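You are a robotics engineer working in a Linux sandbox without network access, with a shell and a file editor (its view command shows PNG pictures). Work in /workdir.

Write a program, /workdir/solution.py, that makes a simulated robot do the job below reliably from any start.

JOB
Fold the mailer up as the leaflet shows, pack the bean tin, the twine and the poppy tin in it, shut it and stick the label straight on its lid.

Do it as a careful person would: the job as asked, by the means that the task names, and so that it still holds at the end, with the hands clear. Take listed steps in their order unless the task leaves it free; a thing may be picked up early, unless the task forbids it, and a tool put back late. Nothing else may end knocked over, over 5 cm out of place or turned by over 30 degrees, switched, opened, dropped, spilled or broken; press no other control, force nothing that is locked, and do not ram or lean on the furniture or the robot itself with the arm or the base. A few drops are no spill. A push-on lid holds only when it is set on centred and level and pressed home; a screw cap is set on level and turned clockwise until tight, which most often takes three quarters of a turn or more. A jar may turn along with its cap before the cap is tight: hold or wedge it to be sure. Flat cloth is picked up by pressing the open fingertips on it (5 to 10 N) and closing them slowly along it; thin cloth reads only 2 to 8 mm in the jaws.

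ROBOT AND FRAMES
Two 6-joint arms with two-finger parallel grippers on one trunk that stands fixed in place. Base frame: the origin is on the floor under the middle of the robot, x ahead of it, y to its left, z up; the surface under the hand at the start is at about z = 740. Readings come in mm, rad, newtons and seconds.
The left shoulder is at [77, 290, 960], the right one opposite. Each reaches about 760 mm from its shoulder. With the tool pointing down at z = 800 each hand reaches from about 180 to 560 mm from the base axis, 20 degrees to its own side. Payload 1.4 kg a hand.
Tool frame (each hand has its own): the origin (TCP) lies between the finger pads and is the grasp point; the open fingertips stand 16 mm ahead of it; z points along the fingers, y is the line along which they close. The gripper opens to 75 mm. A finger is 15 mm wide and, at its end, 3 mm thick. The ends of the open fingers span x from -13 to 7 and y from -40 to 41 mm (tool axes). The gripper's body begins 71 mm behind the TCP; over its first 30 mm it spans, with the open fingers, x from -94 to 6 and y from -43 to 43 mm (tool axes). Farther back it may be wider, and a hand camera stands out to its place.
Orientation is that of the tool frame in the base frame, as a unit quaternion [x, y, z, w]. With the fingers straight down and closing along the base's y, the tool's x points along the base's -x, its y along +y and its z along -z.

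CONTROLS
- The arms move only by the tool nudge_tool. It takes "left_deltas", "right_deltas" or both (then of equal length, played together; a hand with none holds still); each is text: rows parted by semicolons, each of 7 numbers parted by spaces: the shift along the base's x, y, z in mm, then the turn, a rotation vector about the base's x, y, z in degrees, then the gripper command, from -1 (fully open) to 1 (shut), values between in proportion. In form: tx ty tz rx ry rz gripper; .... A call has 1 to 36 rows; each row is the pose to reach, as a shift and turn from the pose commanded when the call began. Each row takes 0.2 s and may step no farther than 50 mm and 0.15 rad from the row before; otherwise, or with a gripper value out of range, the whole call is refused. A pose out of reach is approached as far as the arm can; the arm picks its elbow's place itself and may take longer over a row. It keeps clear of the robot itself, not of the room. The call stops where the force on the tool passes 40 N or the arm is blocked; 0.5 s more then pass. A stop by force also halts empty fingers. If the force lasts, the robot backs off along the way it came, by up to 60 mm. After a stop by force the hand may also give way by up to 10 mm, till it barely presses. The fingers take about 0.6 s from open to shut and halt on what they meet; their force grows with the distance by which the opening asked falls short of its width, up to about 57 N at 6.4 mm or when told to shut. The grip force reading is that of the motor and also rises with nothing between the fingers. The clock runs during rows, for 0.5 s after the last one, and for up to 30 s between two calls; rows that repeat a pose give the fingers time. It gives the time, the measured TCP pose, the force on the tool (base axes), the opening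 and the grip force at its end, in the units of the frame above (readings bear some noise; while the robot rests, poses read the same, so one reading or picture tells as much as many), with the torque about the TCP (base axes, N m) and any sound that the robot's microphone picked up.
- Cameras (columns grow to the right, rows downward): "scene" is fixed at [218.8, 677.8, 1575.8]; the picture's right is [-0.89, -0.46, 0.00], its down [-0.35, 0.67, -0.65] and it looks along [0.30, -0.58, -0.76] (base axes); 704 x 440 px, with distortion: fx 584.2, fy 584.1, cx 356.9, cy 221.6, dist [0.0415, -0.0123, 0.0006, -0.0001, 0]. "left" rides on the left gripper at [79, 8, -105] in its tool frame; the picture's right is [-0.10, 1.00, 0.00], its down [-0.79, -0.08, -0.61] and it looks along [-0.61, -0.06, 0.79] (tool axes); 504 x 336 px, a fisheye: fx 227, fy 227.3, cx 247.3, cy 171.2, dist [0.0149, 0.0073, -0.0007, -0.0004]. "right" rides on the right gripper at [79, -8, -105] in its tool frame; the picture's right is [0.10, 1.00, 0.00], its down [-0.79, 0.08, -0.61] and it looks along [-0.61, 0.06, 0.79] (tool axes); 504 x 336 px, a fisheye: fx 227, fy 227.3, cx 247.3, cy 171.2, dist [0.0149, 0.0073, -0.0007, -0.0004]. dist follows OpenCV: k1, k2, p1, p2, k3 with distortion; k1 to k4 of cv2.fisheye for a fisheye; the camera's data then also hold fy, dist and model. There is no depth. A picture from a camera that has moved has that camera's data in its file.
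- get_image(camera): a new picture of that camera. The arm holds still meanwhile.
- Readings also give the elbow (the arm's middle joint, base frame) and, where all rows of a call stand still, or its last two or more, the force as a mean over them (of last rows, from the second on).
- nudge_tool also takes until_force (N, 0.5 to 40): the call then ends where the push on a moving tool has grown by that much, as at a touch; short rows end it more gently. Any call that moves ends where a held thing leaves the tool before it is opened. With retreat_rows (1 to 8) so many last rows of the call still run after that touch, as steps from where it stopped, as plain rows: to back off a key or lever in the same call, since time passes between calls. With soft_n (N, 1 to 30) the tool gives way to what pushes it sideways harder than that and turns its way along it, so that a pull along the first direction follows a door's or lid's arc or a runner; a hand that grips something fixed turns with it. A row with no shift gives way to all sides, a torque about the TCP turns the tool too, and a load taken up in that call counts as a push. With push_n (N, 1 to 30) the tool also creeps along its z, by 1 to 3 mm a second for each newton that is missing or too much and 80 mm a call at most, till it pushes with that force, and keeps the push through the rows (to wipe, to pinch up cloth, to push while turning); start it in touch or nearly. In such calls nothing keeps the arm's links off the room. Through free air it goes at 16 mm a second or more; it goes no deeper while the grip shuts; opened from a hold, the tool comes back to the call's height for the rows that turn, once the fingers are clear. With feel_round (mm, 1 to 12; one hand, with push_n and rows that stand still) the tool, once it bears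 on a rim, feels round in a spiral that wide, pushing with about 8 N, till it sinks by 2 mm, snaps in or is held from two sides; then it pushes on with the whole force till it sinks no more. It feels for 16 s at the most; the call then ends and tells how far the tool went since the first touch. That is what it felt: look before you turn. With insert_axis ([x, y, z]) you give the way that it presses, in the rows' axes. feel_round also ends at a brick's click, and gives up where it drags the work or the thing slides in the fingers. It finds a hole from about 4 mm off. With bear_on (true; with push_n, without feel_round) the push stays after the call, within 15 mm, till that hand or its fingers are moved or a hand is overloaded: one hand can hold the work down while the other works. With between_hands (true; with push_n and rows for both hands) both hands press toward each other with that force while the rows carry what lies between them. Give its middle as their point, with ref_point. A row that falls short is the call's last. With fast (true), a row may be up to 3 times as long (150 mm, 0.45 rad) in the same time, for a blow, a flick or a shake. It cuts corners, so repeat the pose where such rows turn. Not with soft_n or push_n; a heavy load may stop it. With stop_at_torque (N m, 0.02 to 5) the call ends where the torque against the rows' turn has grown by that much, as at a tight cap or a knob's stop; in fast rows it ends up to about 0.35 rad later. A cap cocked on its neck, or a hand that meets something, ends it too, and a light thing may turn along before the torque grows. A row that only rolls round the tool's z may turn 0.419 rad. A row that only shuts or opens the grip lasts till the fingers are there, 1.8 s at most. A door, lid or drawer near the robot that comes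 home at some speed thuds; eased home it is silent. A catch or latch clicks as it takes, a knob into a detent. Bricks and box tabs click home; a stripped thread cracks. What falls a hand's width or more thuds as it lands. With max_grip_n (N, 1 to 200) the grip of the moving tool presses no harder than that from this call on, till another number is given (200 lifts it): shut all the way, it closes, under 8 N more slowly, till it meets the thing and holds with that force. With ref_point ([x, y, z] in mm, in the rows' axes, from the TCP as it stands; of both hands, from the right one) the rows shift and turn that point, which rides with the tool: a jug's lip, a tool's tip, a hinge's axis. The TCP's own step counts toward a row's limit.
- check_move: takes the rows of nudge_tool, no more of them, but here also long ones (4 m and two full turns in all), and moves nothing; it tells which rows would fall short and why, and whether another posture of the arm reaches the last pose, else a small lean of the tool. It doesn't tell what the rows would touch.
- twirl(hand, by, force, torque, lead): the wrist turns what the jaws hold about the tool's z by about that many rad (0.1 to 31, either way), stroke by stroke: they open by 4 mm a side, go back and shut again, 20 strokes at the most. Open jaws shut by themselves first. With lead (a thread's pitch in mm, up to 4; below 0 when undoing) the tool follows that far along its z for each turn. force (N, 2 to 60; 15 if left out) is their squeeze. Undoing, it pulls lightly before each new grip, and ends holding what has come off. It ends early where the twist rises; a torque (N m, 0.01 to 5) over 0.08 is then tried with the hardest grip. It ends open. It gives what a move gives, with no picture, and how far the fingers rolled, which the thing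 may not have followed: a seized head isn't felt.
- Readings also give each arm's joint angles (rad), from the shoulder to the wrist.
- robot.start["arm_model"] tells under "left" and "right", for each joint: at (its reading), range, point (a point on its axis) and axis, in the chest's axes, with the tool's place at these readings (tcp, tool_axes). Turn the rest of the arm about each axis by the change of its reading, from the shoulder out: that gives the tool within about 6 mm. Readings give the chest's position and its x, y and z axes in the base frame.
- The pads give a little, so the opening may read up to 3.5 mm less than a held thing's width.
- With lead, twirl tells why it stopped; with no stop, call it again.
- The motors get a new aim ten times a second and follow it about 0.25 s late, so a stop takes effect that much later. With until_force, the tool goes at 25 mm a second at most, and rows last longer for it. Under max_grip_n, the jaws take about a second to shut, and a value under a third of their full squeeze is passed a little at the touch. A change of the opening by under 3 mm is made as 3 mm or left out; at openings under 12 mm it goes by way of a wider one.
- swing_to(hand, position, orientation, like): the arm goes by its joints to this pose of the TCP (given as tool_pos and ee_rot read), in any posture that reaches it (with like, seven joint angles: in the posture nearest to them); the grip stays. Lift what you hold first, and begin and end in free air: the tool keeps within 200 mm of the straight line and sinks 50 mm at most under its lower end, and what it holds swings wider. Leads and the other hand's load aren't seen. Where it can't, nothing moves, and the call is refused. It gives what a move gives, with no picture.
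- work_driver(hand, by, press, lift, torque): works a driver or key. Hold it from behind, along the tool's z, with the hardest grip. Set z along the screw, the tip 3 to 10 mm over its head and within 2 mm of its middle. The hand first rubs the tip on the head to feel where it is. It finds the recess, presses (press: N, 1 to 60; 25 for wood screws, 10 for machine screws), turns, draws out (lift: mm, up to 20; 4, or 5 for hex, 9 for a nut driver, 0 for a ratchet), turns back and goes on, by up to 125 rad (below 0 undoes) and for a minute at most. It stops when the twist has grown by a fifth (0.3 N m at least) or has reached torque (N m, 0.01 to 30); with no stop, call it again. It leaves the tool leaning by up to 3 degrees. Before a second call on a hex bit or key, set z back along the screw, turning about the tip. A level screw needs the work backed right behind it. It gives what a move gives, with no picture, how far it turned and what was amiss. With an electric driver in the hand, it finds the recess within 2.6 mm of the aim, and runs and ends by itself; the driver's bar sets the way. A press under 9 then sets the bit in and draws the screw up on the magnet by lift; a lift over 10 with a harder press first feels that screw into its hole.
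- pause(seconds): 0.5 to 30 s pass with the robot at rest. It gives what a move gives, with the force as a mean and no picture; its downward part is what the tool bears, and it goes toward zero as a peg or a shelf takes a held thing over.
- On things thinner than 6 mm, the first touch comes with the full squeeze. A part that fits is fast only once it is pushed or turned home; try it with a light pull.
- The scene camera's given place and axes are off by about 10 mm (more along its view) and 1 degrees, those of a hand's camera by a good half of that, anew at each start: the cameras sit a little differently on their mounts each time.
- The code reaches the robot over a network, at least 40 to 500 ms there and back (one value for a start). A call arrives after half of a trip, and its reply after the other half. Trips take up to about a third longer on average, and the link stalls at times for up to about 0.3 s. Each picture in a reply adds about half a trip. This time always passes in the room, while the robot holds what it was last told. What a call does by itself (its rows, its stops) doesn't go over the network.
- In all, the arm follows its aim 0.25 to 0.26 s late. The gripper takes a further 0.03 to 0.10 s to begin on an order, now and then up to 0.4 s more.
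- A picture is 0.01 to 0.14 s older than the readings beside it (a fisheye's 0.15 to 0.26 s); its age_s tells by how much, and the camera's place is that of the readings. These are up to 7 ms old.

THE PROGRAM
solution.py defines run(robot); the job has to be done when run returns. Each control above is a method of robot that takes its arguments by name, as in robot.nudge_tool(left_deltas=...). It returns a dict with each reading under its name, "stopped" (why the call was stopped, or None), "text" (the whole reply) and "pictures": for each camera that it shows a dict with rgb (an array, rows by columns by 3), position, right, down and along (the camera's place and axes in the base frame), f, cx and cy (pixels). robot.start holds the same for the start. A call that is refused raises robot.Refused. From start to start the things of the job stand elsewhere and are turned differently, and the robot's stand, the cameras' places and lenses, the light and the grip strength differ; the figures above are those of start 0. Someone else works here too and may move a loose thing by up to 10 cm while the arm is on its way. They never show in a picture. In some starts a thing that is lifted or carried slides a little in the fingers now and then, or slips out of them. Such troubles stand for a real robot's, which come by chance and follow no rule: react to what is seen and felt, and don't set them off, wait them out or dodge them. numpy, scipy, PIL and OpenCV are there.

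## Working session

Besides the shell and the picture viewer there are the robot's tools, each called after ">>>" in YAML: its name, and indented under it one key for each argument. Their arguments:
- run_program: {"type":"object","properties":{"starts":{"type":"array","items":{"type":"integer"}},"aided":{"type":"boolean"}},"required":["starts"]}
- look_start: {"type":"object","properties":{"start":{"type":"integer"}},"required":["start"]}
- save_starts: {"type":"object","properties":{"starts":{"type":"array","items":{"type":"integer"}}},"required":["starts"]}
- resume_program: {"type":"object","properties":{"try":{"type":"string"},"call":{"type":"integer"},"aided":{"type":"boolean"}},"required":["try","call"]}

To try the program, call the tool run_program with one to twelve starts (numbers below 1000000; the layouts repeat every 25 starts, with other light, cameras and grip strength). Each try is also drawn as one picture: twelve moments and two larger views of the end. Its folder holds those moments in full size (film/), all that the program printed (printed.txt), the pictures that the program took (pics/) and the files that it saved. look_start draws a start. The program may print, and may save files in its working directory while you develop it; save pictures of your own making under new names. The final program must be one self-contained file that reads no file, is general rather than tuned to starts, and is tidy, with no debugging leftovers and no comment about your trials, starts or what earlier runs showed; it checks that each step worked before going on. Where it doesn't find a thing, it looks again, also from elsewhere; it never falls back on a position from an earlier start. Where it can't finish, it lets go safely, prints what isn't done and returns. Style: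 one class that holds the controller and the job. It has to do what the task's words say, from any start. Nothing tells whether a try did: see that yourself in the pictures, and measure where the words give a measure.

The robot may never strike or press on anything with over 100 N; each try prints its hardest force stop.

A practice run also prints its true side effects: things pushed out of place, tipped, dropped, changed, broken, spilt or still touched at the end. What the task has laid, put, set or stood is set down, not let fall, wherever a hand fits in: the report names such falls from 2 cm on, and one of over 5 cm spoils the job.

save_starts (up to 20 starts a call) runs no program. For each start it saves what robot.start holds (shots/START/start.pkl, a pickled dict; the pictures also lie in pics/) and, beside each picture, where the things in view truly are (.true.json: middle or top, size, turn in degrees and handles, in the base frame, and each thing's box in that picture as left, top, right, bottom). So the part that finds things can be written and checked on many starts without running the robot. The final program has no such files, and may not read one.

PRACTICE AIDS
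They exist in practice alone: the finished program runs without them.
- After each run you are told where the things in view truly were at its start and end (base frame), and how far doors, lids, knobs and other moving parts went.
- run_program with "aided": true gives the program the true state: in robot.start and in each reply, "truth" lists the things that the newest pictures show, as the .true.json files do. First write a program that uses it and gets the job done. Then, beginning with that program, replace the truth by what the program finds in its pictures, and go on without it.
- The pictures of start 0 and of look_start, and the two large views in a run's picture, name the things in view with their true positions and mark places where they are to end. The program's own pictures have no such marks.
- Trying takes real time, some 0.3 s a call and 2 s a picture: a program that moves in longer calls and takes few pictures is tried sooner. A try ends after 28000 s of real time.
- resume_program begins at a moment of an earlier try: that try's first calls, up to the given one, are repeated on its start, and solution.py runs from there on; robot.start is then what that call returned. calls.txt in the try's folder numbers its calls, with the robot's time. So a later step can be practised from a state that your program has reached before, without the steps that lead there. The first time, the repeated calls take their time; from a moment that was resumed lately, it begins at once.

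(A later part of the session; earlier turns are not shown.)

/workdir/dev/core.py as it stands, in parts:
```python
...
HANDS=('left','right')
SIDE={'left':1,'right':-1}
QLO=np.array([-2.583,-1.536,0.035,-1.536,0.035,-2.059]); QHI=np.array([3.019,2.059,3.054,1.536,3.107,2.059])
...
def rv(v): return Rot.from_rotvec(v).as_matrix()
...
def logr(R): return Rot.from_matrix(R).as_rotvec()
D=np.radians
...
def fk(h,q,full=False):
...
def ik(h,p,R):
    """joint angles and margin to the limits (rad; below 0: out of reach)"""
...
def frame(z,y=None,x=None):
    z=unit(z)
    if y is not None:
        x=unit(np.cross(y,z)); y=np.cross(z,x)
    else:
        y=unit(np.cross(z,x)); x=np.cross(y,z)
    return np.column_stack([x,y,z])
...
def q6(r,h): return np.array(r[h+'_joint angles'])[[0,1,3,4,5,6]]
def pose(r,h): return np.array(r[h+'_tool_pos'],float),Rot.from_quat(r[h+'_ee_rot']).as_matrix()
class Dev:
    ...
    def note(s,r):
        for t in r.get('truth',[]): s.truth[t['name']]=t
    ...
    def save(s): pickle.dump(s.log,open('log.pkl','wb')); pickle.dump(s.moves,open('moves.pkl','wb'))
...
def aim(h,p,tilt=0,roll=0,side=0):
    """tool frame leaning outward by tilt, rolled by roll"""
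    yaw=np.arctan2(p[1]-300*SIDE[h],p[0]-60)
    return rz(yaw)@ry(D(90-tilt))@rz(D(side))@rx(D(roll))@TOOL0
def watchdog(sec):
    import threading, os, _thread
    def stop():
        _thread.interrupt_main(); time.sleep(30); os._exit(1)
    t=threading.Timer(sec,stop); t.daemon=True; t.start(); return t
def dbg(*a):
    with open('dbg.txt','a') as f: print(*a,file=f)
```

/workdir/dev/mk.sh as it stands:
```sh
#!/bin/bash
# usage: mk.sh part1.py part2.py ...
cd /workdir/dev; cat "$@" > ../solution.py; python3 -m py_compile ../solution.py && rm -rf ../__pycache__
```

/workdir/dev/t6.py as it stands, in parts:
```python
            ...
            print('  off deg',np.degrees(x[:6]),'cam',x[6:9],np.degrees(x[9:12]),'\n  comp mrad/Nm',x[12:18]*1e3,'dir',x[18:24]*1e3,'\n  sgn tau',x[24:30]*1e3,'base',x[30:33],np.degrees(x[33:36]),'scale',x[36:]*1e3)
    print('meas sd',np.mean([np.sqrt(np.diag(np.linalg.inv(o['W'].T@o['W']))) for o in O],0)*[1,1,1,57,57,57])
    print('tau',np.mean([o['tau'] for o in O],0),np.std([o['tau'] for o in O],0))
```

```bash
cd /workdir/dev; export OMP_NUM_THREADS=1; sed -i "s|^    print('meas sd'|    pickle.dump(x,open(f'cal_{run}_{h}.pkl','wb'))\n    print('meas sd'|" t6.py; python3 t6.py 004_start1 >/dev/null
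cat > ctl.py <<'EOF'
PLAY=np.array([7,25,15,15,18,19])*1e-3
KP=np.array([80,80,80,10,10,10.])
TIP=np.array([-3,0,16.])
def grav(h,q):
    p,R,P,A=fk(h,q,True)
    com=np.array([(P[1]+P[2])/2,(P[2]+P[3])/2,(P[3]+P[4])/2,P[4]+R[:,2]*20,P[4]+R[:,2]*80+R[:,0]*5]); m=np.array([1.47,0.98,0.47,0.40,0.7])
    tau=np.zeros(6)
    for j in range(1,6):
        d=m[j-1:]@(com[j-1:]-P[j])/1000; tau[j]=-9.81*(A[j,0]*d[1]-A[j,1]*d[0])
    return tau
class Ctl(Dev):
    def __init__(s,robot,cal):
        super().__init__(robot); s.x=cal; s.lead={h:np.zeros(6) for h in HANDS}; s.q={h:q6(s.r,h) for h in HANDS}; s.F={h:np.zeros(3) for h in HANDS}
        s.want={h:s.model(h,s.q[h],s.lead[h]) for h in HANDS}; s.n=0
    def __getstate__(s): return {k:v for k,v in s.__dict__.items() if k not in('robot','log')}
    def mark(s,name):
        dbg('MARK',name,'call',s.n); pickle.dump(s.__getstate__(),open(f'state_{s.n}.pkl','wb'))
    def pic(s,cam,tag=''):
        s.n+=1; p=super().pic(cam,tag); s.log[-1]['true']={h:s.now(h) for h in HANDS}; s.log[-1]['n']=s.n; return p
    def model(s,h,q,dirn):
        x=s.x[h]; tau=grav(h,q)
        p,R=fk(h,q+x[:6]+x[12:18]*tau+x[18:24]*dirn+x[24:30]*np.tanh(tau/0.1)+x[36:42]*(q-[0,.5,1.5,1,1.57,0]))
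        Rb=rv(x[33:36]); b=np.array([60,300*SIDE[h],900]); R=Rb@R
        return Rb@(p-b)+b+x[30:33]+R@TIP,R
    def now(s,h):
        q=ik(h,*pose(s.r,h))[0]; return s.model(h,q,np.tanh((ik(h,*s.cmd[h])[0]-q)/0.008))
    def solve(s,h,p,R,dirn):
        pn,Rn=p-R@TIP,R
        for _ in range(3):
            q,m=ik(h,pn,Rn); pt,Rt=s.model(h,q,dirn); dR=R@Rt.T; pn=pn+(p-R@TIP)-(pt-Rt@TIP); Rn=dR@Rn
        return ik(h,pn,Rn)
    def play(s,plan,**kw):
        """plan: hand -> list of (q, grip, force)"""
        n=max(len(v) for v in plan.values()); poses={}
        for h,W in plan.items():
            W=W+[W[-1]]*(n-len(W)); out=[]
            for q,g,F in W:
                s.lead[h]=np.clip(s.lead[h]+(q-s.q[h])/0.002,-1,1); s.q[h]=q
                p,R,P,A=fk(h,q,True); tau=np.cross(A,(p+R@TIP-P)/1000)@F
                out.append((fk(h,np.clip(q+s.lead[h]*PLAY+tau/KP,QLO+.01,QHI-.01)),g))
            poses[h]=out; s.F[h]=W[-1][2]
        fine={h:[] for h in poses}; last={h:s.cmd[h] for h in poses}
        for k in range(n):
            m=int(max(max(np.linalg.norm(poses[h][k][0][0]-last[h][0])/48,np.linalg.norm(logr(poses[h][k][0][1]@last[h][1].T))/0.145) for h in poses))+1
            for h in poses:
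                (p,R),g=poses[h][k]; p0,R0=last[h]; w=logr(R@R0.T)
                fine[h]+=[((p0+(p-p0)*i/m,rv(w*i/m)@R0),g) for i in range(1,m+1)]; last[h]=(p,R)
        n=len(fine[h])
        for a in range(0,n,36):
            args={}
            for h in fine:
                p0,R0=s.cmd[h]
                args[h+'_deltas']=';'.join(' '.join('%.2f'%v for v in [*(p-p0),*np.degrees(logr(R@R0.T)),g]) for (p,R),g in fine[h][a:a+36])
                s.cmd[h],s.g[h]=fine[h][a:a+36][-1]
            s.r=s.robot.nudge_tool(**args,**kw); s.n+=1; s.note(s.r)
            ex=[l for l in s.r['text'].split('\n') if not l.startswith(('time','left_','right_','chest','left joints','right joints','stops so'))]
            if ex or s.r['stopped']: dbg('   >>',s.n,s.r['stopped'],ex)
            if s.r['stopped']:
                for h in fine:
                    s.cmd[h]=pose(s.r,h); s.q[h]=q6(s.r,h); s.lead[h]*=0; s.want[h]=s.now(h); s.F[h]=np.zeros(3)
                return False
        return True
    def track(s,h,way,step=10,rstep=0.1):
        """way: list of dict(p,R,g,F); straight lines between"""
        out=[]; p0,R0=s.want[h]; g=s.g[h]; F0=s.F[h]; q0=s.q[h]; lead=s.lead[h].copy()
        for w in way:
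            p=np.array(w.get('p',p0),float); R=w.get('R',R0); g=w.get('g',g); F=np.array(w.get('F',F0),float); d=logr(R@R0.T)
            n=max(int(max(np.linalg.norm(p-p0)/w.get('step',step),np.linalg.norm(d)/rstep))+1,w.get('n',1))
            for k in range(1,n+1):
                q,m=s.solve(h,p0+(p-p0)*k/n,rv(d*k/n)@R0,lead)
                if m<0: dbg('unreachable',h,p,m)
                lead=np.clip(lead+(q-q0)/0.002,-1,1); q0=q
                out.append((q,g,F0+(F-F0)*k/n))
            p0,R0,F0=p,R,F
        s.want[h]=(p0,R0); return out
    def joint(s,h,p,R,g=None):
        p=np.array(p,float); q,m=s.solve(h,p,R,np.zeros(6)); q0=s.q[h]; g=s.g[h] if g is None else g
        if m<0: dbg('unreachable',h,p,m)
        P=[fk(h,q0+(q-q0)*k/10) for k in range(11)]
        n=int(10*max(max(np.linalg.norm(a[0]-b[0])/40,np.linalg.norm(logr(a[1]@b[1].T))/0.12) for a,b in zip(P,P[1:])))+1
        s.want[h]=(p,R); return [(q0+(q-q0)*k/n,g,np.zeros(3)) for k in list(range(1,n+1))]
    def to(s,h,p,R,g=None): return s.play({h:s.joint(h,p,R,g)})
    def do(s,h,*way,**kw):
        st={k:kw.pop(k) for k in('step','rstep') if k in kw}; return s.play({h:s.track(h,way,**st)},**kw)
    def rep(s,h,tag=''):
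        p,R=s.now(h); dbg(s.n,tag,h,'at',p,'err',p-s.want[h][0],np.degrees(logr(R@s.want[h][1].T)),'F',s.r[h+'_force'],'op',s.r[h+'_opening'])
    def angles(s,*names):
        T={t['name']:t for t in s.r.get('truth',[])}
        m=T.get('mailer')
        dbg('      ',{k.replace('mailer ',''):t['now'] for k,t in T.items() if 'now' in t and abs(t['now'])>0.9},m and (m['centre'],m['yaw'],m['tilt']))
def resume(robot,path):
    s=Ctl.__new__(Ctl); s.__dict__.update(pickle.load(open(path,'rb'))); s.robot=robot; s.log=[]; s.r=robot.start; return s
EOF
cat > e4.py <<'EOF'
def run(robot):
    watchdog(500)
    d=Ctl(robot,{h:pickle.load(open(f'/workdir/dev/cal_004_start1_{h}.pkl','rb')) for h in HANDS})
    try: job(d)
    finally: d.save()
def job(d):
    c=np.array([372.4,-52.3,743]); M=lambda x,y,z:c+[x,y,z]
    Z=np.zeros(3)
    d.to('right',[300,-400,1000],aim('right',[300,-400,1000]),g=1)
    for p in ([620,0,960],[600,-130,960]):
        d.to('left',p,frame([0.75,-0.25,-0.62],x=[-0.3,0.7,-0.3])); d.pic('left','leaflet')
    d.to('left',[380,260,900],aim('left',[380,260,900],20),g=1)
    Rr=frame([0.25,0.35,-1],x=[-1,-0.5,0])
    d.to('right',M(100,-20,100),Rr); d.rep('right')
    d.do('right',dict(p=M(100,-20,10)),step=20); d.rep('right')
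    d.do('right',dict(p=M(100,-20,0)),step=3); d.rep('right')
    for f in (3,6,10,15,8):
        d.do('right',dict(F=[0,0,-f],n=3)); d.rep('right',f)
    d.to('left',M(100,120,60),frame([0,-0.5,-1],x=[0,1,0]),g=-1); d.pic('left','look')
    d.to('left',M(95,165,60),frame([0.1,-0.55,-1],x=[-1,0,0]),g=1); d.pic('scene'); d.angles()
    d.do('left',dict(p=M(95,165,5)),dict(p=M(95,163,-3),step=3),dict(F=[0,0,-2],n=2)); d.rep('left'); d.pic('left')
    d.mark('ear')
    d.do('left',dict(p=M(95,152,-3),step=2),dict(F=[0,-2,-1],n=2)); d.rep('left'); d.angles(); d.pic('left')
    def arc(a,r=56): return M(95,95.2+r*np.cos(D(a)),-1.5+r*np.sin(D(a)))
    d.do('left',*[dict(p=arc(a),F=[0,-2*np.cos(D(a)),0]) for a in (4,8,12,16,20)]); d.rep('left'); d.angles(); d.pic('left')
    d.do('left',*[dict(p=arc(a,46),F=Z) for a in (22,30,38,45)]); d.rep('left'); d.angles(); d.pic('left'); d.pic('scene')
    a0=45
    for a1 in (70,90,120,150):
        d.do('left',*[dict(p=arc(a,46)) for a in np.linspace(a0,a1,6)]); d.rep('left'); d.angles()
        d.do('left',*[dict(p=arc(a,46)) for a in np.linspace(a1,10,10)]); d.rep('left'); d.angles(); a0=10
    d.pic('scene'); d.r=d.robot.pause(seconds=20); d.angles()
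EOF
./mk.sh core.py ctl.py e4.py
```

```text
(no output)
```

>>> run_program:
  starts: [1]
  aided: true

```text
start 1: the program ran to its end; ended at 97 s after 37 calls; force stops 0; side effects: seed box back is still touched; picture: runs/005_start1/film.png
truly, at the start (base frame, mm): mailer middle [372.0, -52.0, 741.0], turned -90.0 degrees; bean tin middle [578.0, -306.0, 748.0], turned -135.0 degrees; mailer inside top [376.0, -52.0, 743.0], turned -90.0 degrees; twine middle [727.0, -370.0, 749.0], turned 165.0 degrees; poppy tin middle [491.0, -406.0, 748.0], turned 135.0 degrees; label middle [456.0, 309.0, 815.0], turned -59.0 degrees; mailer left front ear middle [276.0, 71.0, 741.0], turned to -0.0 degrees (shut 90.0, open 0.0); mailer front wall middle [275.0, -52.0, 741.0], turned to 0.0 degrees (shut 90.0, open 0.0); mailer left outer wall middle [373.0, 83.0, 741.0], turned to 0.0 degrees (shut 90.0, open 0.0); mailer left wall top middle [373.0, 123.0, 741.0], turned to 0.0 degrees (shut 90.0, open 0.0); mailer left inner wall middle [373.0, 162.0, 741.0], turned to 0.0 degrees (shut 90.0, open 0.0); mailer left back ear middle [469.0, 70.0, 741.0], turned to 0.0 degrees (shut 90.0, open 0.0); mailer right front ear middle [275.0, -175.0, 741.0], turned to -0.0 degrees (shut 90.0, open 0.0); mailer back wall middle [470.0, -53.0, 741.0], turned to -0.0 degrees (shut 90.0, open 0.0); mailer right outer wall middle [372.0, -187.0, 741.0], turned to 0.0 degrees (shut 90.0, open 0.0); mailer right wall top middle [372.0, -227.0, 741.0], turned to 0.0 degrees (shut 90.0, open 0.0)
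truly, at the end (base frame, mm): mailer middle [372.0, -52.0, 742.0], turned -90.0 degrees; bean tin middle [578.0, -306.0, 748.0], turned -135.0 degrees; mailer inside top [376.0, -52.0, 743.0], turned -90.0 degrees; twine middle [727.0, -370.0, 749.0], turned 165.0 degrees; poppy tin middle [491.0, -406.0, 748.0], turned 135.0 degrees; label middle [456.0, 309.0, 815.0], turned -59.0 degrees; mailer back wall middle [470.0, -53.0, 741.0], turned to -0.0 degrees (shut 90.0, open 0.0); mailer left back ear middle [469.0, 70.0, 742.0], turned to 0.0 degrees (shut 90.0, open 0.0); mailer left outer wall middle [373.0, 83.0, 742.0], turned to 0.0 degrees (shut 90.0, open 0.0); mailer left wall top middle [373.0, 123.0, 742.0], turned to -0.0 degrees (shut 90.0, open 0.0); mailer right back ear middle [469.0, -175.0, 742.0], turned to 0.0 degrees (shut 90.0, open 0.0); mailer lid middle [567.0, -53.0, 741.0], turned to 0.0 degrees (shut 90.0, open 0.0); mailer left inner wall middle [373.0, 162.0, 742.0], turned to -0.0 degrees (shut 90.0, open 0.0); mailer left lid wing middle [567.0, 61.0, 742.0], turned to 0.0 degrees (shut 90.0, open 0.0); mailer right lid wing middle [566.0, -167.0, 742.0], turned to 0.0 degrees (shut 90.0, open 0.0); mailer right outer wall middle [372.0, -187.0, 742.0], turned to 0.0 degrees (shut 90.0, open 0.0)
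truly, parts that move: mailer left front ear turns from 90 (shut) to 0 (open) degrees: -0 at the start, -0 to -0 on the way, -0 at the end; mailer front wall turns from 90 (shut) to 0 (open) degrees: 0 at the start, 0 to 0 on the way, -0 at the end; mailer left outer wall turns from 90 (shut) to 0 (open) degrees: 0 at the start, 0 to 0 on the way, 0 at the end; mailer left wall top turns from 90 (shut) to 0 (open) degrees: 0 at the start, 0 to 0 on the way, -0 at the end; mailer left inner wall turns from 90 (shut) to 0 (open) degrees: 0 at the start, 0 to 0 on the way, -0 at the end; mailer left back ear turns from 90 (shut) to 0 (open) degrees: 0 at the start, 0 to 0 on the way, 0 at the end; mailer right front ear turns from 90 (shut) to 0 (open) degrees: -0 at the start, -0 to -0 on the way, -0 at the end; mailer back wall turns from 90 (shut) to 0 (open) degrees: -0 at the start, -0 to -0 on the way, -0 at the end
```

```bash
cd /workdir; R=$(ls -d runs/* | tail -1); cut -c1-250 $R/dbg.txt; ls $R/pics | grep png | tr '\n' ' '
```

```text
unreachable left [ 600. -130.  960.] -0.8137194116350451
7  right at [465.7 -70.3 837.3] err [-6.7  2.  -5.7] [-0.3  1.4  0. ] F [-9.0, -3.6, 0.0] op 0.0
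8  right at [465.4 -67.5 748.6] err [-7.   4.8 -4.4] [-0.2  1.3  0.3] F [0.7, -0.9, 2.6] op 0.0
9  right at [470.1 -66.6 745.5] err [-2.3  5.7  2.5] [0.4 0.2 0.1] F [0.4, -0.8, 5.4] op 0.0
10 3 right at [469.5 -66.4 744.7] err [-2.9  5.9  1.7] [0.3 0.3 0.1] F [-0.2, 0.6, 8.5] op 0.0
11 6 right at [468.6 -66.  744.1] err [-3.8  6.3  1.1] [0.1 0.3 0.3] F [1.6, 0.1, 11.8] op 0.0
12 10 right at [468.7 -67.3 743.6] err [-3.7  5.   0.6] [-0.   0.4  0.3] F [2.8, -0.2, 15.3] op 0.0
13 15 right at [468.  -67.  742.6] err [-4.4  5.3 -0.4] [0.1 0.4 0.3] F [1.7, 0.2, 20.6] op 0.0
14 8 right at [468.9 -66.5 743.7] err [-3.5  5.8  0.7] [0.4 0.2 0.2] F [0.8, 0.0, 13.8] op 0.0
       {} ([372.0, -52.0, 742.0], -90.0, 0)
19  left at [465.4 112.2 740.3] err [-2.   1.5  0.3] [-0.1  0.5  0.3] F [-2.0, 3.2, 7.3] op 0.0
MARK ear call 20
21  left at [466.  110.2 740.9] err [-1.4 10.5  0.9] [1.2 1.2 1.2] F [-5.3, 7.0, 8.5] op 0.0
       {} ([372.0, -52.0, 742.0], -90.0, 0)
23  left at [467.3  93.4 756.8] err [-0.1 -2.1 -3.9] [ 0.3 -0.1  0.3] F [0.6, 0.9, -5.2] op 0.0
       {} ([372.0, -52.0, 742.0], -90.0, 0)
25  left at [466.4  76.8 767.5] err [-1.   1.4 -6.5] [0.2 0.8 0.3] F [-0.2, 0.4, -4.8] op 0.0
       {} ([372.0, -52.0, 742.0], -90.0, 0)
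28  left at [463.9  60.8 776.4] err [-3.5  2.1 -8.4] [0.5 1.  0.2] F [-0.2, 1.3, -4.2] op 0.0
       {} ([372.0, -52.0, 742.0], -90.0, 0)
29  left at [466.1  86.6 748.7] err [-1.3 -1.6 -0.7] [ 0.4 -0.  -0.2] F [0.2, -1.1, 3.4] op 0.0
       {} ([372.0, -52.0, 742.0], -90.0, 0)
30  left at [466.   43.8 786.2] err [-1.4  0.9 -1.3] [0.2 0.3 0.5] F [-10.7, 4.2, 1.2] op 0.0
       {} ([372.0, -52.0, 742.0], -90.0, 0)
31  left at [465.5  88.  747.8] err [-1.9 -0.2 -1.7] [ 0.1  0.2 -0.1] F [0.4, -1.7, 3.8] op 0.0
       {} ([372.0, -52.0, 742.0], -90.0, 0)
32  left at [463.7  21.3 779.6] err [-3.7  1.4 -1.8] [0.4 0.4 0.3] F [-9.3, 4.8, 2.1] op 0.0
       {} ([372.0, -52.0, 742.0], -90.0, 0)
33  left at [465.5  90.4 748. ] err [-1.9  2.2 -1.5] [ 0.2  0.4 -0.1] F [0.3, -1.5, 5.2] op 0.0
       {} ([372.0, -52.0, 742.0], -90.0, 0)
34  left at [466.7   4.4 762.3] err [-0.7  1.4 -2.2] [0.4 0.2 0.4] F [-9.0, 4.7, 2.0] op 0.0
       {} ([372.0, -52.0, 742.0], -90.0, 0)
35  left at [464.9  89.7 747.8] err [-2.5  1.5 -1.6] [ 0.1  0.2 -0.1] F [0.3, -1.6, 3.8] op 0.0
       {} ([372.0, -52.0, 742.0], -90.0, 0)
       {} ([372.0, -52.0, 742.0], -90.0, 0)
000_left.png 000_right.png 000_scene.png 004_left.png 006_left.png 021_left.png 023_scene.png 025_left.png 028_left.png 030_left.png 033_left.png 034_scene.png 047_scene.png 
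```

```bash
cd /workdir; cat > dev/sheet.py <<'EOF'
import sys,cv2,numpy as np,glob,os
# sheet.py [run] cols scale names...
a=sys.argv[1:]
run=sorted(glob.glob('/workdir/runs/*'))[-1] if a[0]=='-' else glob.glob(f'/workdir/runs/{a[0]}*')[0]
cols=int(a[1]); w=int(a[2]); fs=[]
for n in a[3:]: fs+=sorted(glob.glob(f'{run}/pics/{n}*.png') or glob.glob(f'{run}/{n}*.png'))
ims=[]
for f in fs:
    im=cv2.imread(f); im=(255*(im/255.)**0.8).astype(np.uint8); im=cv2.resize(im,(w,int(w*0.65)),interpolation=cv2.INTER_CUBIC if w>im.shape[1] else cv2.INTER_AREA)
    cv2.putText(im,os.path.basename(f)[:-4],(3,14),0,0.5,(0,255,255),1); ims.append(im)
while len(ims)%cols: ims.append(ims[0]*0)
cv2.imwrite('/workdir/pics/a.png',np.vstack([np.hstack(ims[i:i+cols]) for i in range(0,len(ims),cols)]))
EOF
python3 dev/sheet.py - 2 720 004 021 023 025 028 030; wc -l runs/005*/calls.txt
```

```text
37 runs/005_start1/calls.txt
```

View /workdir/pics/a.png

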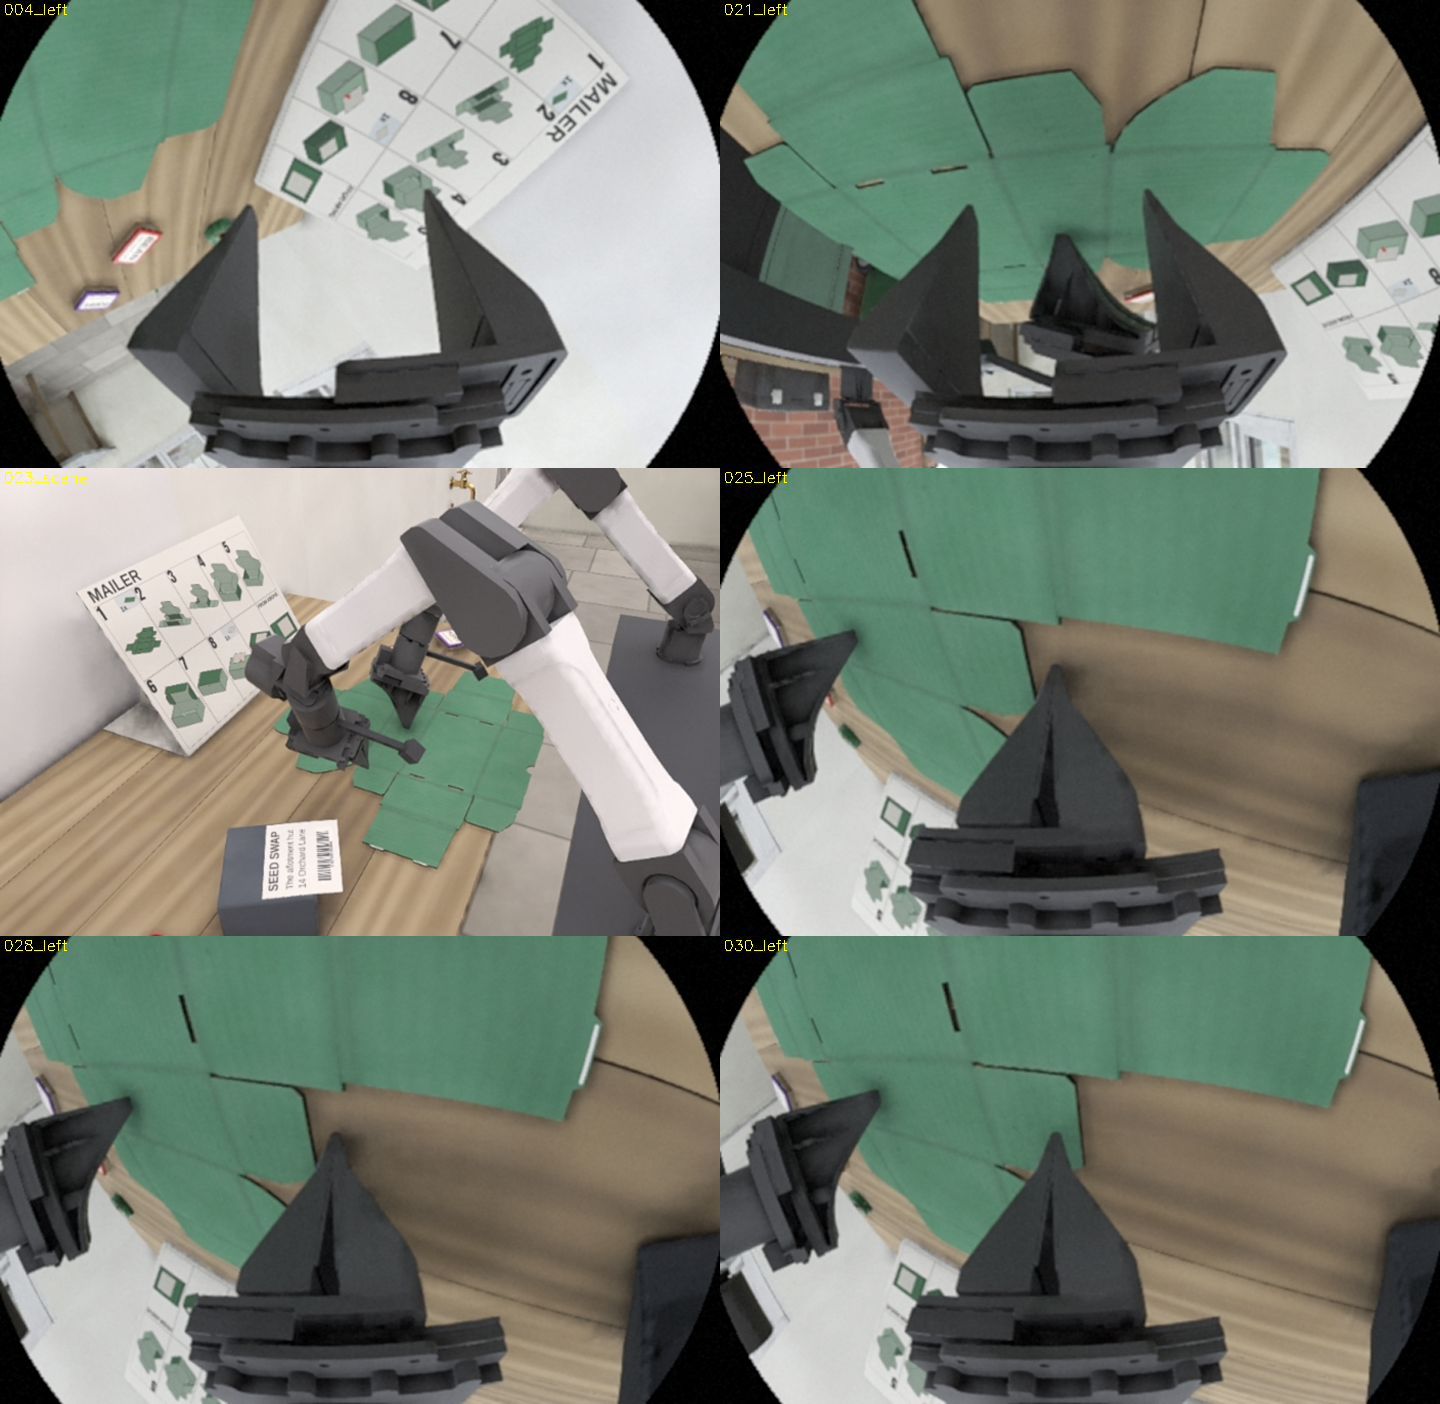

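```bash
cd /workdir/dev; cat > e5.py <<'EOF'
def run(robot):
    watchdog(400)
    d=resume(robot,'/workdir/runs/005_start1/state_20.pkl')
    try: job(d)
    finally: d.save()
def job(d):
    c=np.array([372.4,-52.3,743]); M=lambda x,y,z:c+[x,y,z]
    Z=np.zeros(3)
    d.do('left',dict(p=M(95,154,-3),F=[0,-2,0],step=2),dict(F=[0,-4,0],n=3)); d.rep('left'); d.angles()
    d.do('left',dict(F=[0,-6,0],n=3)); d.rep('left'); d.angles(); d.pic('left')
    def arc(a,r=58): return M(95,95.2+r*np.cos(D(a)),-1.5+r*np.sin(D(a)))
    for a in (5,10,15,20):
        d.do('left',dict(p=arc(a),F=[0,-4,0],n=2)); d.rep('left'); d.angles()
    d.pic('left')
    d.do('left',*[dict(p=arc(a,46),F=Z) for a in (24,30,38,45)]); d.rep('left'); d.angles(); d.pic('left')
    a0=45
    for a1 in (70,90,120,150):
        d.do('left',*[dict(p=arc(a,46)) for a in np.linspace(a0,a1,6)]); d.rep('left'); d.angles()
        d.do('left',*[dict(p=arc(a,46)) for a in np.linspace(a1,10,10)]); d.angles(); a0=10
    d.r=d.robot.pause(seconds=20); d.angles()
EOF
./mk.sh core.py ctl.py e5.py
```

```text
(no output)
```

>>> resume_program:
  try: "005_start1"
  call: 20
  aided: true

```text
start 1: the program ran to its end; ended at 101 s after 19 calls; force stops 0; side effects: seed box back is still touched; picture: runs/006_start1/film.png
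truly, at the start (base frame, mm): mailer middle [372.0, -52.0, 741.0], turned -90.0 degrees; bean tin middle [578.0, -306.0, 748.0], turned -135.0 degrees; mailer inside top [376.0, -52.0, 743.0], turned -90.0 degrees; twine middle [727.0, -370.0, 749.0], turned 165.0 degrees; poppy tin middle [491.0, -406.0, 748.0], turned 135.0 degrees; label middle [456.0, 309.0, 815.0], turned -59.0 degrees; mailer left front ear middle [276.0, 71.0, 741.0], turned to -0.0 degrees (shut 90.0, open 0.0); mailer front wall middle [275.0, -52.0, 741.0], turned to 0.0 degrees (shut 90.0, open 0.0); mailer left outer wall middle [373.0, 83.0, 741.0], turned to 0.0 degrees (shut 90.0, open 0.0); mailer left wall top middle [373.0, 123.0, 741.0], turned to 0.0 degrees (shut 90.0, open 0.0); mailer left inner wall middle [373.0, 162.0, 741.0], turned to 0.0 degrees (shut 90.0, open 0.0); mailer left back ear middle [469.0, 70.0, 741.0], turned to 0.0 degrees (shut 90.0, open 0.0); mailer right front ear middle [275.0, -175.0, 741.0], turned to -0.0 degrees (shut 90.0, open 0.0); mailer back wall middle [470.0, -53.0, 741.0], turned to -0.0 degrees (shut 90.0, open 0.0); mailer right outer wall middle [372.0, -187.0, 741.0], turned to 0.0 degrees (shut 90.0, open 0.0); mailer right wall top middle [372.0, -227.0, 741.0], turned to 0.0 degrees (shut 90.0, open 0.0)
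truly, at the end (base frame, mm): mailer middle [372.0, -52.0, 742.0], turned -90.0 degrees; bean tin middle [578.0, -306.0, 748.0], turned -135.0 degrees; mailer inside top [376.0, -52.0, 743.0], turned -90.0 degrees; twine middle [727.0, -370.0, 749.0], turned 165.0 degrees; poppy tin middle [491.0, -406.0, 748.0], turned 135.0 degrees; label middle [456.0, 309.0, 815.0], turned -59.0 degrees; mailer back wall middle [470.0, -53.0, 741.0], turned to -0.0 degrees (shut 90.0, open 0.0); mailer left back ear middle [469.0, 70.0, 742.0], turned to 0.0 degrees (shut 90.0, open 0.0); mailer left outer wall middle [373.0, 83.0, 742.0], turned to 0.0 degrees (shut 90.0, open 0.0); mailer left wall top middle [373.0, 123.0, 742.0], turned to -0.0 degrees (shut 90.0, open 0.0); mailer right back ear middle [469.0, -175.0, 742.0], turned to 0.0 degrees (shut 90.0, open 0.0); mailer lid middle [567.0, -53.0, 741.0], turned to 0.0 degrees (shut 90.0, open 0.0); mailer left inner wall middle [373.0, 162.0, 742.0], turned to -0.0 degrees (shut 90.0, open 0.0); mailer left lid wing middle [567.0, 62.0, 742.0], turned to 0.0 degrees (shut 90.0, open 0.0); mailer right lid wing middle [566.0, -167.0, 742.0], turned to 0.0 degrees (shut 90.0, open 0.0); mailer right outer wall middle [372.0, -187.0, 742.0], turned to 0.0 degrees (shut 90.0, open 0.0)
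truly, parts that move: mailer left front ear turns from 90 (shut) to 0 (open) degrees: -0 at the start, -0 to -0 on the way, -0 at the end; mailer front wall turns from 90 (shut) to 0 (open) degrees: 0 at the start, 0 to 0 on the way, -0 at the end; mailer left outer wall turns from 90 (shut) to 0 (open) degrees: 0 at the start, 0 to 0 on the way, 0 at the end; mailer left wall top turns from 90 (shut) to 0 (open) degrees: 0 at the start, 0 to 0 on the way, -0 at the end; mailer left inner wall turns from 90 (shut) to 0 (open) degrees: 0 at the start, 0 to 0 on the way, -0 at the end; mailer left back ear turns from 90 (shut) to 0 (open) degrees: 0 at the start, 0 to 0 on the way, 0 at the end; mailer right front ear turns from 90 (shut) to 0 (open) degrees: -0 at the start, -0 to -0 on the way, -0 at the end; mailer back wall turns from 90 (shut) to 0 (open) degrees: -0 at the start, -0 to -0 on the way, -0 at the end
```

```bash
cd /workdir; R=$(ls -d runs/* | tail -1); cut -c1-250 $R/dbg.txt; ls $R/pics | grep png | tr '\n' ' '
```

```text
21  left at [469.9  98.  741.9] err [ 2.5 -3.7  1.9] [-0.2 -0.5  0.4] F [-6.5, 5.4, 4.1] op 0.0
       {} ([372.0, -52.0, 742.0], -90.0, 0)
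22  left at [470.   97.  742.3] err [ 2.6 -4.7  2.3] [-0.3 -0.5  0.3] F [-4.5, 7.3, 3.7] op 0.0
       {} ([372.0, -52.0, 742.0], -90.0, 0)
24  left at [466.7  98.  742.5] err [-0.7 -2.6 -4. ] [-0.   0.3  0.2] F [0.3, 3.8, -6.2] op 0.0
       {} ([372.0, -52.0, 742.0], -90.0, 0)
25  left at [465.8  85.2 751.5] err [ -1.6 -14.8  -0. ] [-1.1  0.  -0.8] F [0.0, 0.2, -4.5] op 0.0
       {} ([372.0, -52.0, 742.0], -90.0, 0)
26  left at [467.8  84.7 757.2] err [  0.4 -14.2   0.7] [-1.3 -0.4 -0.6] F [0.8, 1.0, -5.2] op 0.0
       {} ([372.0, -52.0, 742.0], -90.0, 0)
27  left at [466.5  84.8 761.4] err [ -0.9 -12.6   0.1] [-1.2 -0.2 -0.6] F [-0.5, 0.2, -4.8] op 0.0
       {} ([372.0, -52.0, 742.0], -90.0, 0)
29  left at [464.2  77.9 765.9] err [-3.2  2.5 -8.1] [0.5 1.  0.2] F [0.7, 0.8, -4.5] op 0.0
       {} ([372.0, -52.0, 742.0], -90.0, 0)
31  left at [463.7  62.3 776.1] err [-3.7  3.7 -8.6] [0.8 1.  0.2] F [-1.2, 1.2, -4.8] op 0.0
       {} ([372.0, -52.0, 742.0], -90.0, 0)
       {} ([372.0, -52.0, 742.0], -90.0, 0)
33  left at [465.5  43.8 784.9] err [-1.9  0.9 -2.6] [0.2 0.2 0.5] F [-9.1, 4.6, 1.5] op 0.0
       {} ([372.0, -52.0, 742.0], -90.0, 0)
       {} ([372.0, -52.0, 742.0], -90.0, 0)
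35  left at [464.4  21.2 777.8] err [-3.   1.3 -3.6] [0.2 0.5 0. ] F [-10.2, 4.4, 2.2] op 0.0
       {} ([372.0, -52.0, 742.0], -90.0, 0)
       {} ([372.0, -52.0, 742.0], -90.0, 0)
37  left at [465.5   4.4 762.5] err [-1.9  1.3 -2. ] [0.6 0.4 0.2] F [-9.3, 5.5, 3.0] op 0.0
       {} ([372.0, -52.0, 742.0], -90.0, 0)
       {} ([372.0, -52.0, 742.0], -90.0, 0)
       {} ([372.0, -52.0, 742.0], -90.0, 0)
027_left.png 031_left.png 037_left.png 039_left.png 
```

```bash
cd /workdir/dev; cat > t7.py <<'EOF'
from core import *
L=pickle.load(open('../runs/006_start1/log.pkl','rb'))[:1]+pickle.load(open('../runs/005_start1/log.pkl','rb'))[4:6]
ims=[]
for l in L:
    im=l['pic']['rgb'][100:200,180:290,::-1]; im=(255*(im/255.)**0.6).astype(np.uint8)
    ims.append(cv2.resize(im,None,fx=4.5,fy=4.5,interpolation=cv2.INTER_CUBIC))
im=L[1]['pic']['rgb'][90:260,0:150,::-1]; im=(255*(im/255.)**0.45).astype(np.uint8)
a=np.hstack(ims); b=cv2.resize(im,None,fx=4,fy=4,interpolation=cv2.INTER_CUBIC)
im=pickle.load(open('../runs/005_start1/log.pkl','rb'))[2]['pic']['rgb'][140:270,190:340,::-1]; im=(255*(im/255.)**0.45).astype(np.uint8)
c=cv2.resize(im,(a.shape[1]-b.shape[1],b.shape[0]),interpolation=cv2.INTER_CUBIC)
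cv2.imwrite('../pics/a.png',np.vstack([a,np.hstack([b,c])]))
EOF
python3 t7.py
```

```text
(no output)
```

View /workdir/pics/a.png

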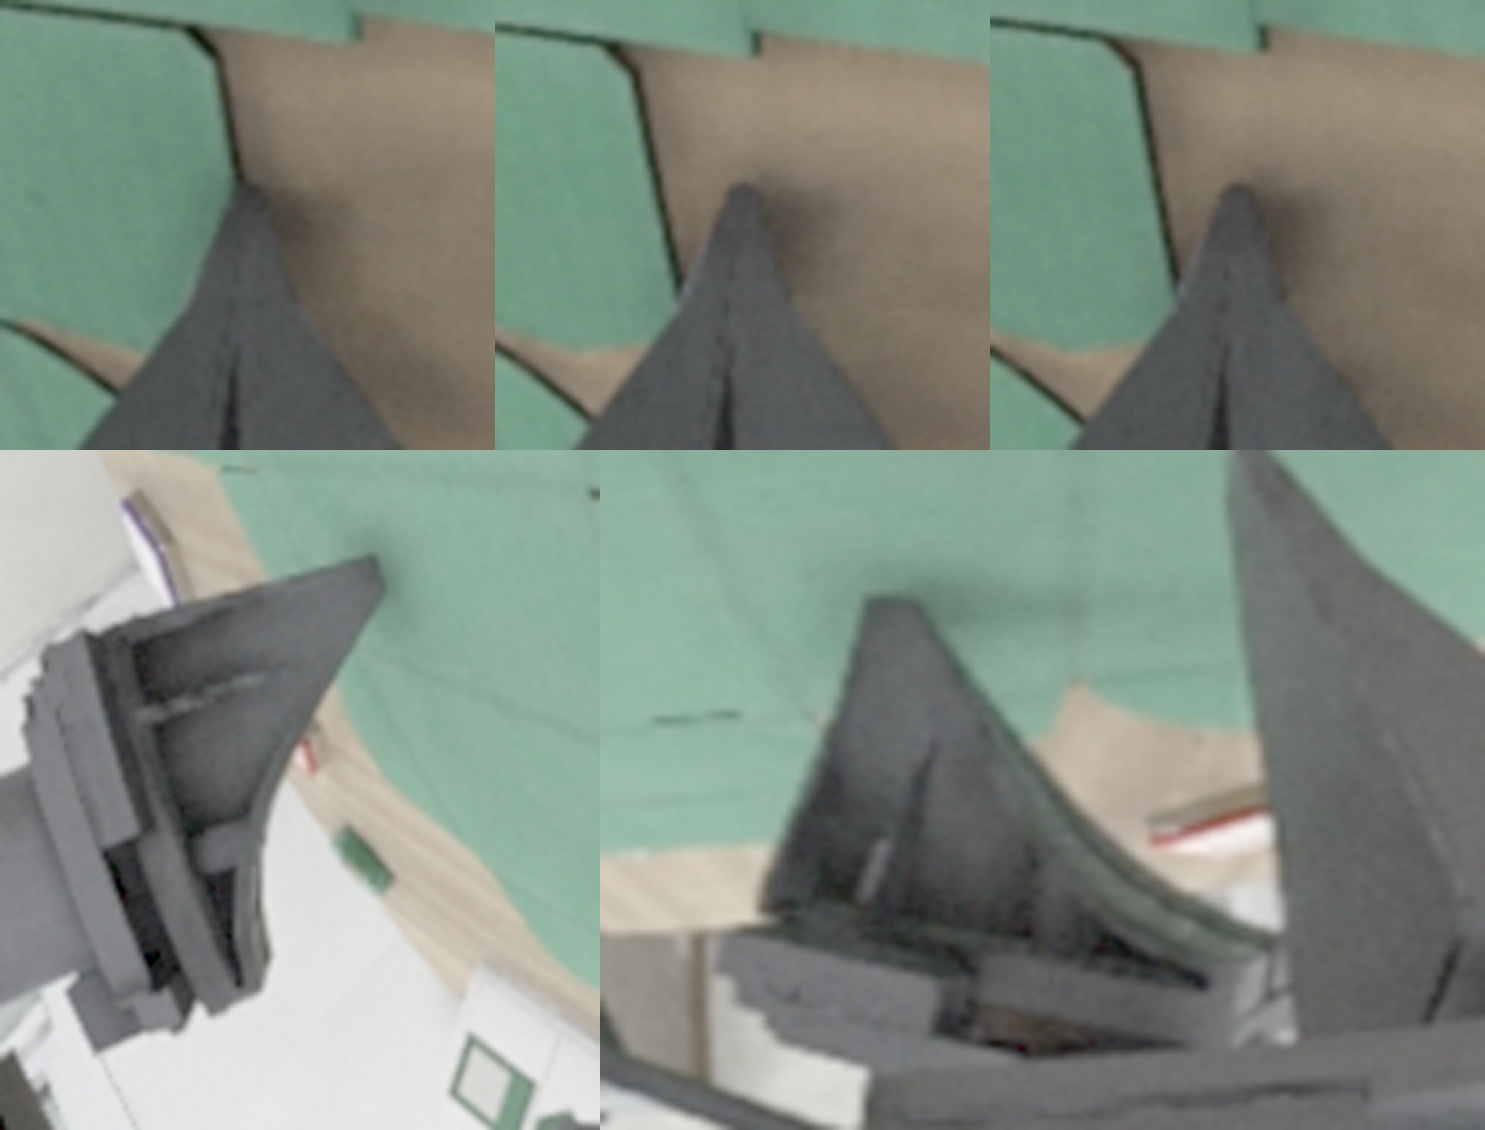

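```bash
cd /workdir/dev; cat > e5.py <<'EOF'
def run(robot):
    watchdog(400)
    d=resume(robot,'/workdir/runs/005_start1/state_20.pkl')
    try: job(d)
    finally: d.save()
def job(d):
    c=np.array([372.4,-52.3,743]); Z=np.zeros(3)
    R=frame([0,-0.27,-1],x=[-1,0,0]); M=lambda x,y,z:c+[x,y,z]-R@[0,37.5,0]
    d.do('left',dict(p=c+[95,165,30],F=Z),dict(p=M(95,160,25),R=R,g=-1),dict(n=3),dict(p=M(95,158,3)),dict(p=M(95,157,-3),step=2),dict(F=[0,0,-1],n=2)); d.rep('left')
    d.do('left',dict(p=M(95,153,-3),F=[0,-2,0],step=2),dict(F=[0,-5,0],n=3)); d.rep('left'); d.pic('left')
    def arc(a,r=58): return M(95,95.2+r*np.cos(D(a)),-1.5+r*np.sin(D(a)))
    for a in (7,14,20):
        d.do('left',dict(p=arc(a),F=[0,-4,0],n=3)); d.rep('left'); d.angles()
    d.pic('left')
    d.do('left',*[dict(p=arc(a,46),F=Z) for a in (24,30,38,45)]); d.rep('left'); d.angles()
    if [t for t in d.r['truth'] if t['name']=='mailer left back ear'][0]['now']<5: return
    a0=45
    for a1 in (70,90,120):
        d.do('left',*[dict(p=arc(a,46)) for a in np.linspace(a0,a1,6)]); d.rep('left'); d.angles()
        d.do('left',*[dict(p=arc(a,46)) for a in np.linspace(a1,10,10)]); d.angles(); a0=10
    d.pic('left')
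    d.r=d.robot.pause(seconds=10); d.angles()
EOF
./mk.sh core.py ctl.py e5.py
```

```text
(no output)
```

>>> resume_program:
  try: "005_start1"
  call: 20
  aided: true

```text
start 1: the program ran to its end; ended at 55 s after 8 calls; force stops 0; side effects: seed box back is still touched; picture: runs/007_start1/film.png
truly, at the start (base frame, mm): mailer middle [372.0, -52.0, 741.0], turned -90.0 degrees; bean tin middle [578.0, -306.0, 748.0], turned -135.0 degrees; mailer inside top [376.0, -52.0, 743.0], turned -90.0 degrees; twine middle [727.0, -370.0, 749.0], turned 165.0 degrees; poppy tin middle [491.0, -406.0, 748.0], turned 135.0 degrees; label middle [456.0, 309.0, 815.0], turned -59.0 degrees; mailer left front ear middle [276.0, 71.0, 741.0], turned to -0.0 degrees (shut 90.0, open 0.0); mailer front wall middle [275.0, -52.0, 741.0], turned to 0.0 degrees (shut 90.0, open 0.0); mailer left outer wall middle [373.0, 83.0, 741.0], turned to 0.0 degrees (shut 90.0, open 0.0); mailer left wall top middle [373.0, 123.0, 741.0], turned to 0.0 degrees (shut 90.0, open 0.0); mailer left inner wall middle [373.0, 162.0, 741.0], turned to 0.0 degrees (shut 90.0, open 0.0); mailer left back ear middle [469.0, 70.0, 741.0], turned to 0.0 degrees (shut 90.0, open 0.0); mailer right front ear middle [275.0, -175.0, 741.0], turned to -0.0 degrees (shut 90.0, open 0.0); mailer back wall middle [470.0, -53.0, 741.0], turned to -0.0 degrees (shut 90.0, open 0.0); mailer right outer wall middle [372.0, -187.0, 741.0], turned to 0.0 degrees (shut 90.0, open 0.0); mailer right wall top middle [372.0, -227.0, 741.0], turned to 0.0 degrees (shut 90.0, open 0.0)
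truly, at the end (base frame, mm): mailer middle [372.0, -52.0, 742.0], turned -90.0 degrees; bean tin middle [578.0, -306.0, 748.0], turned -135.0 degrees; mailer inside top [376.0, -52.0, 743.0], turned -90.0 degrees; twine middle [727.0, -370.0, 749.0], turned 165.0 degrees; poppy tin middle [491.0, -406.0, 748.0], turned 135.0 degrees; label middle [456.0, 309.0, 815.0], turned -59.0 degrees; mailer back wall middle [470.0, -53.0, 741.0], turned to -0.0 degrees (shut 90.0, open 0.0); mailer left back ear middle [469.0, 70.0, 742.0], turned to 0.0 degrees (shut 90.0, open 0.0); mailer right back ear middle [469.0, -175.0, 742.0], turned to 0.0 degrees (shut 90.0, open 0.0); mailer lid middle [567.0, -53.0, 741.0], turned to 0.0 degrees (shut 90.0, open 0.0); mailer left outer wall middle [373.0, 83.0, 742.0], turned to 0.0 degrees (shut 90.0, open 0.0); mailer left lid wing middle [567.0, 61.0, 742.0], turned to 0.0 degrees (shut 90.0, open 0.0); mailer left wall top middle [373.0, 123.0, 742.0], turned to -0.0 degrees (shut 90.0, open 0.0); mailer right lid wing middle [566.0, -167.0, 742.0], turned to 0.0 degrees (shut 90.0, open 0.0); mailer right outer wall middle [372.0, -187.0, 742.0], turned to 0.0 degrees (shut 90.0, open 0.0); mailer left inner wall middle [373.0, 162.0, 742.0], turned to -0.0 degrees (shut 90.0, open 0.0)
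truly, parts that move: mailer left front ear turns from 90 (shut) to 0 (open) degrees: -0 at the start, -0 to -0 on the way, -0 at the end; mailer front wall turns from 90 (shut) to 0 (open) degrees: 0 at the start, 0 to 0 on the way, 0 at the end; mailer left outer wall turns from 90 (shut) to 0 (open) degrees: 0 at the start, 0 to 0 on the way, 0 at the end; mailer left wall top turns from 90 (shut) to 0 (open) degrees: 0 at the start, 0 to 0 on the way, -0 at the end; mailer left inner wall turns from 90 (shut) to 0 (open) degrees: 0 at the start, 0 to 0 on the way, -0 at the end; mailer left back ear turns from 90 (shut) to 0 (open) degrees: 0 at the start, 0 to 6.4 on the way, 0 at the end; mailer right front ear turns from 90 (shut) to 0 (open) degrees: -0 at the start, -0 to -0 on the way, -0 at the end; mailer back wall turns from 90 (shut) to 0 (open) degrees: -0 at the start, -0 to -0 on the way, -0 at the end
```

```bash
cd /workdir; R=$(ls -d runs/* | tail -1); cut -c1-250 $R/dbg.txt; ls $R/pics | grep png | tr '\n' ' '
```

```text
21  left at [467.   70.5 749.1] err [-0.4  2.  -0.7] [ 0.5 -0.   0.6] F [2.0, 0.9, 5.6] op 74.8
22  left at [467.9  59.9 750.9] err [ 0.5 -4.6  1.2] [ 0.  -0.4  0.1] F [-7.0, 6.9, 2.9] op 75.0
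24  left at [467.8  60.2 754.3] err [ 0.4 -4.1 -4. ] [ 0.2 -0.   0.2] F [1.1, 4.4, -3.7] op 75.0
       {'left back ear': 2.6} ([372.0, -52.0, 742.0], -90.0, 0)
25  left at [467.8  59.9 758.1] err [ 0.4 -3.  -7.2] [ 0.1 -0.2  0.3] F [1.7, 4.0, -5.3] op 75.0
       {'left back ear': 6.4} ([372.0, -52.0, 742.0], -90.0, 0)
26  left at [464.8  45.3 769.5] err [ -2.6 -15.9  -1.6] [-1.7 -0.3 -0.4] F [1.1, -0.1, -3.9] op 75.0
       {} ([372.0, -52.0, 742.0], -90.0, 0)
28  left at [468.3  41.6 783.4] err [ 0.9  2.3 -0.4] [ 0.1 -0.2  0.2] F [-2.8, 2.1, -3.0] op 75.0
       {} ([372.0, -52.0, 742.0], -90.0, 0)
028_left.png 032_left.png 037_left.png 
```

```bash
cd /workdir/dev; sed -i 's/^PLAY=.*/PLAY=np.array([9,29,20,18,17,18])*1e-3; BIAS=np.array([0,-4,-2,0,0,0])*1e-3/; s/q+s.lead\[h\]\*PLAY+/q+s.lead[h]*PLAY+BIAS+/' ctl.py; cat > e5.py <<'EOF'
def run(robot):
    watchdog(400)
    d=resume(robot,'/workdir/runs/005_start1/state_20.pkl')
    try: job(d)
    finally: d.save()
def job(d):
    c=np.array([372.4,-52.3,743]); Z=np.zeros(3)
    ang=lambda:[t for t in d.r['truth'] if t['name']=='mailer left back ear'][0]['now']
    d.do('left',dict(p=c+[95,165,30],F=Z,g=-1))
    for tilt,f,da in ((15,4,8),(8,6,10),(25,6,10),(15,9,15)):
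        R=frame([0,-np.tan(D(tilt)),-1],x=[-1,0,0]); M=lambda x,y,z:c+[x,y,z]-R@[0,37.5,0]
        def arc(a,r=58): return M(95,95.2+r*np.cos(D(a)),-1.5+r*np.sin(D(a)))
        d.do('left',dict(p=M(95,160,25),R=R,F=Z),dict(p=M(95,158,3)),dict(p=M(95,157,-3),step=2),dict(F=[0,0,-1],n=2),dict(p=M(95,153,-3),F=[0,-2,-1],step=2),dict(F=[0,-f,-1],n=3)); d.rep('left',(tilt,f,da))
        d.do('left',*[dict(p=arc(a),F=[0,-f*np.cos(D(a)),-f*np.sin(D(a))],step=30) for a in np.arange(da,41,da)]); d.rep('left'); d.angles()
        if ang()>10: break
    else: return
    d.pic('left')
    d.do('left',*[dict(p=arc(a,46),F=Z) for a in (40,45,50)]); d.rep('left'); d.angles(); d.pic('left')
    a0=50
    for a1 in (55,70,90,120):
        d.do('left',*[dict(p=arc(a,46)) for a in np.linspace(a0,a1,6)]); d.rep('left'); d.angles()
        d.do('left',*[dict(p=arc(a,46)) for a in np.linspace(a1,8,10)]); d.angles(); a0=8
    d.pic('left')
    d.r=d.robot.pause(seconds=10); d.angles()
EOF
./mk.sh core.py ctl.py e5.py
```

```text
(no output)
```

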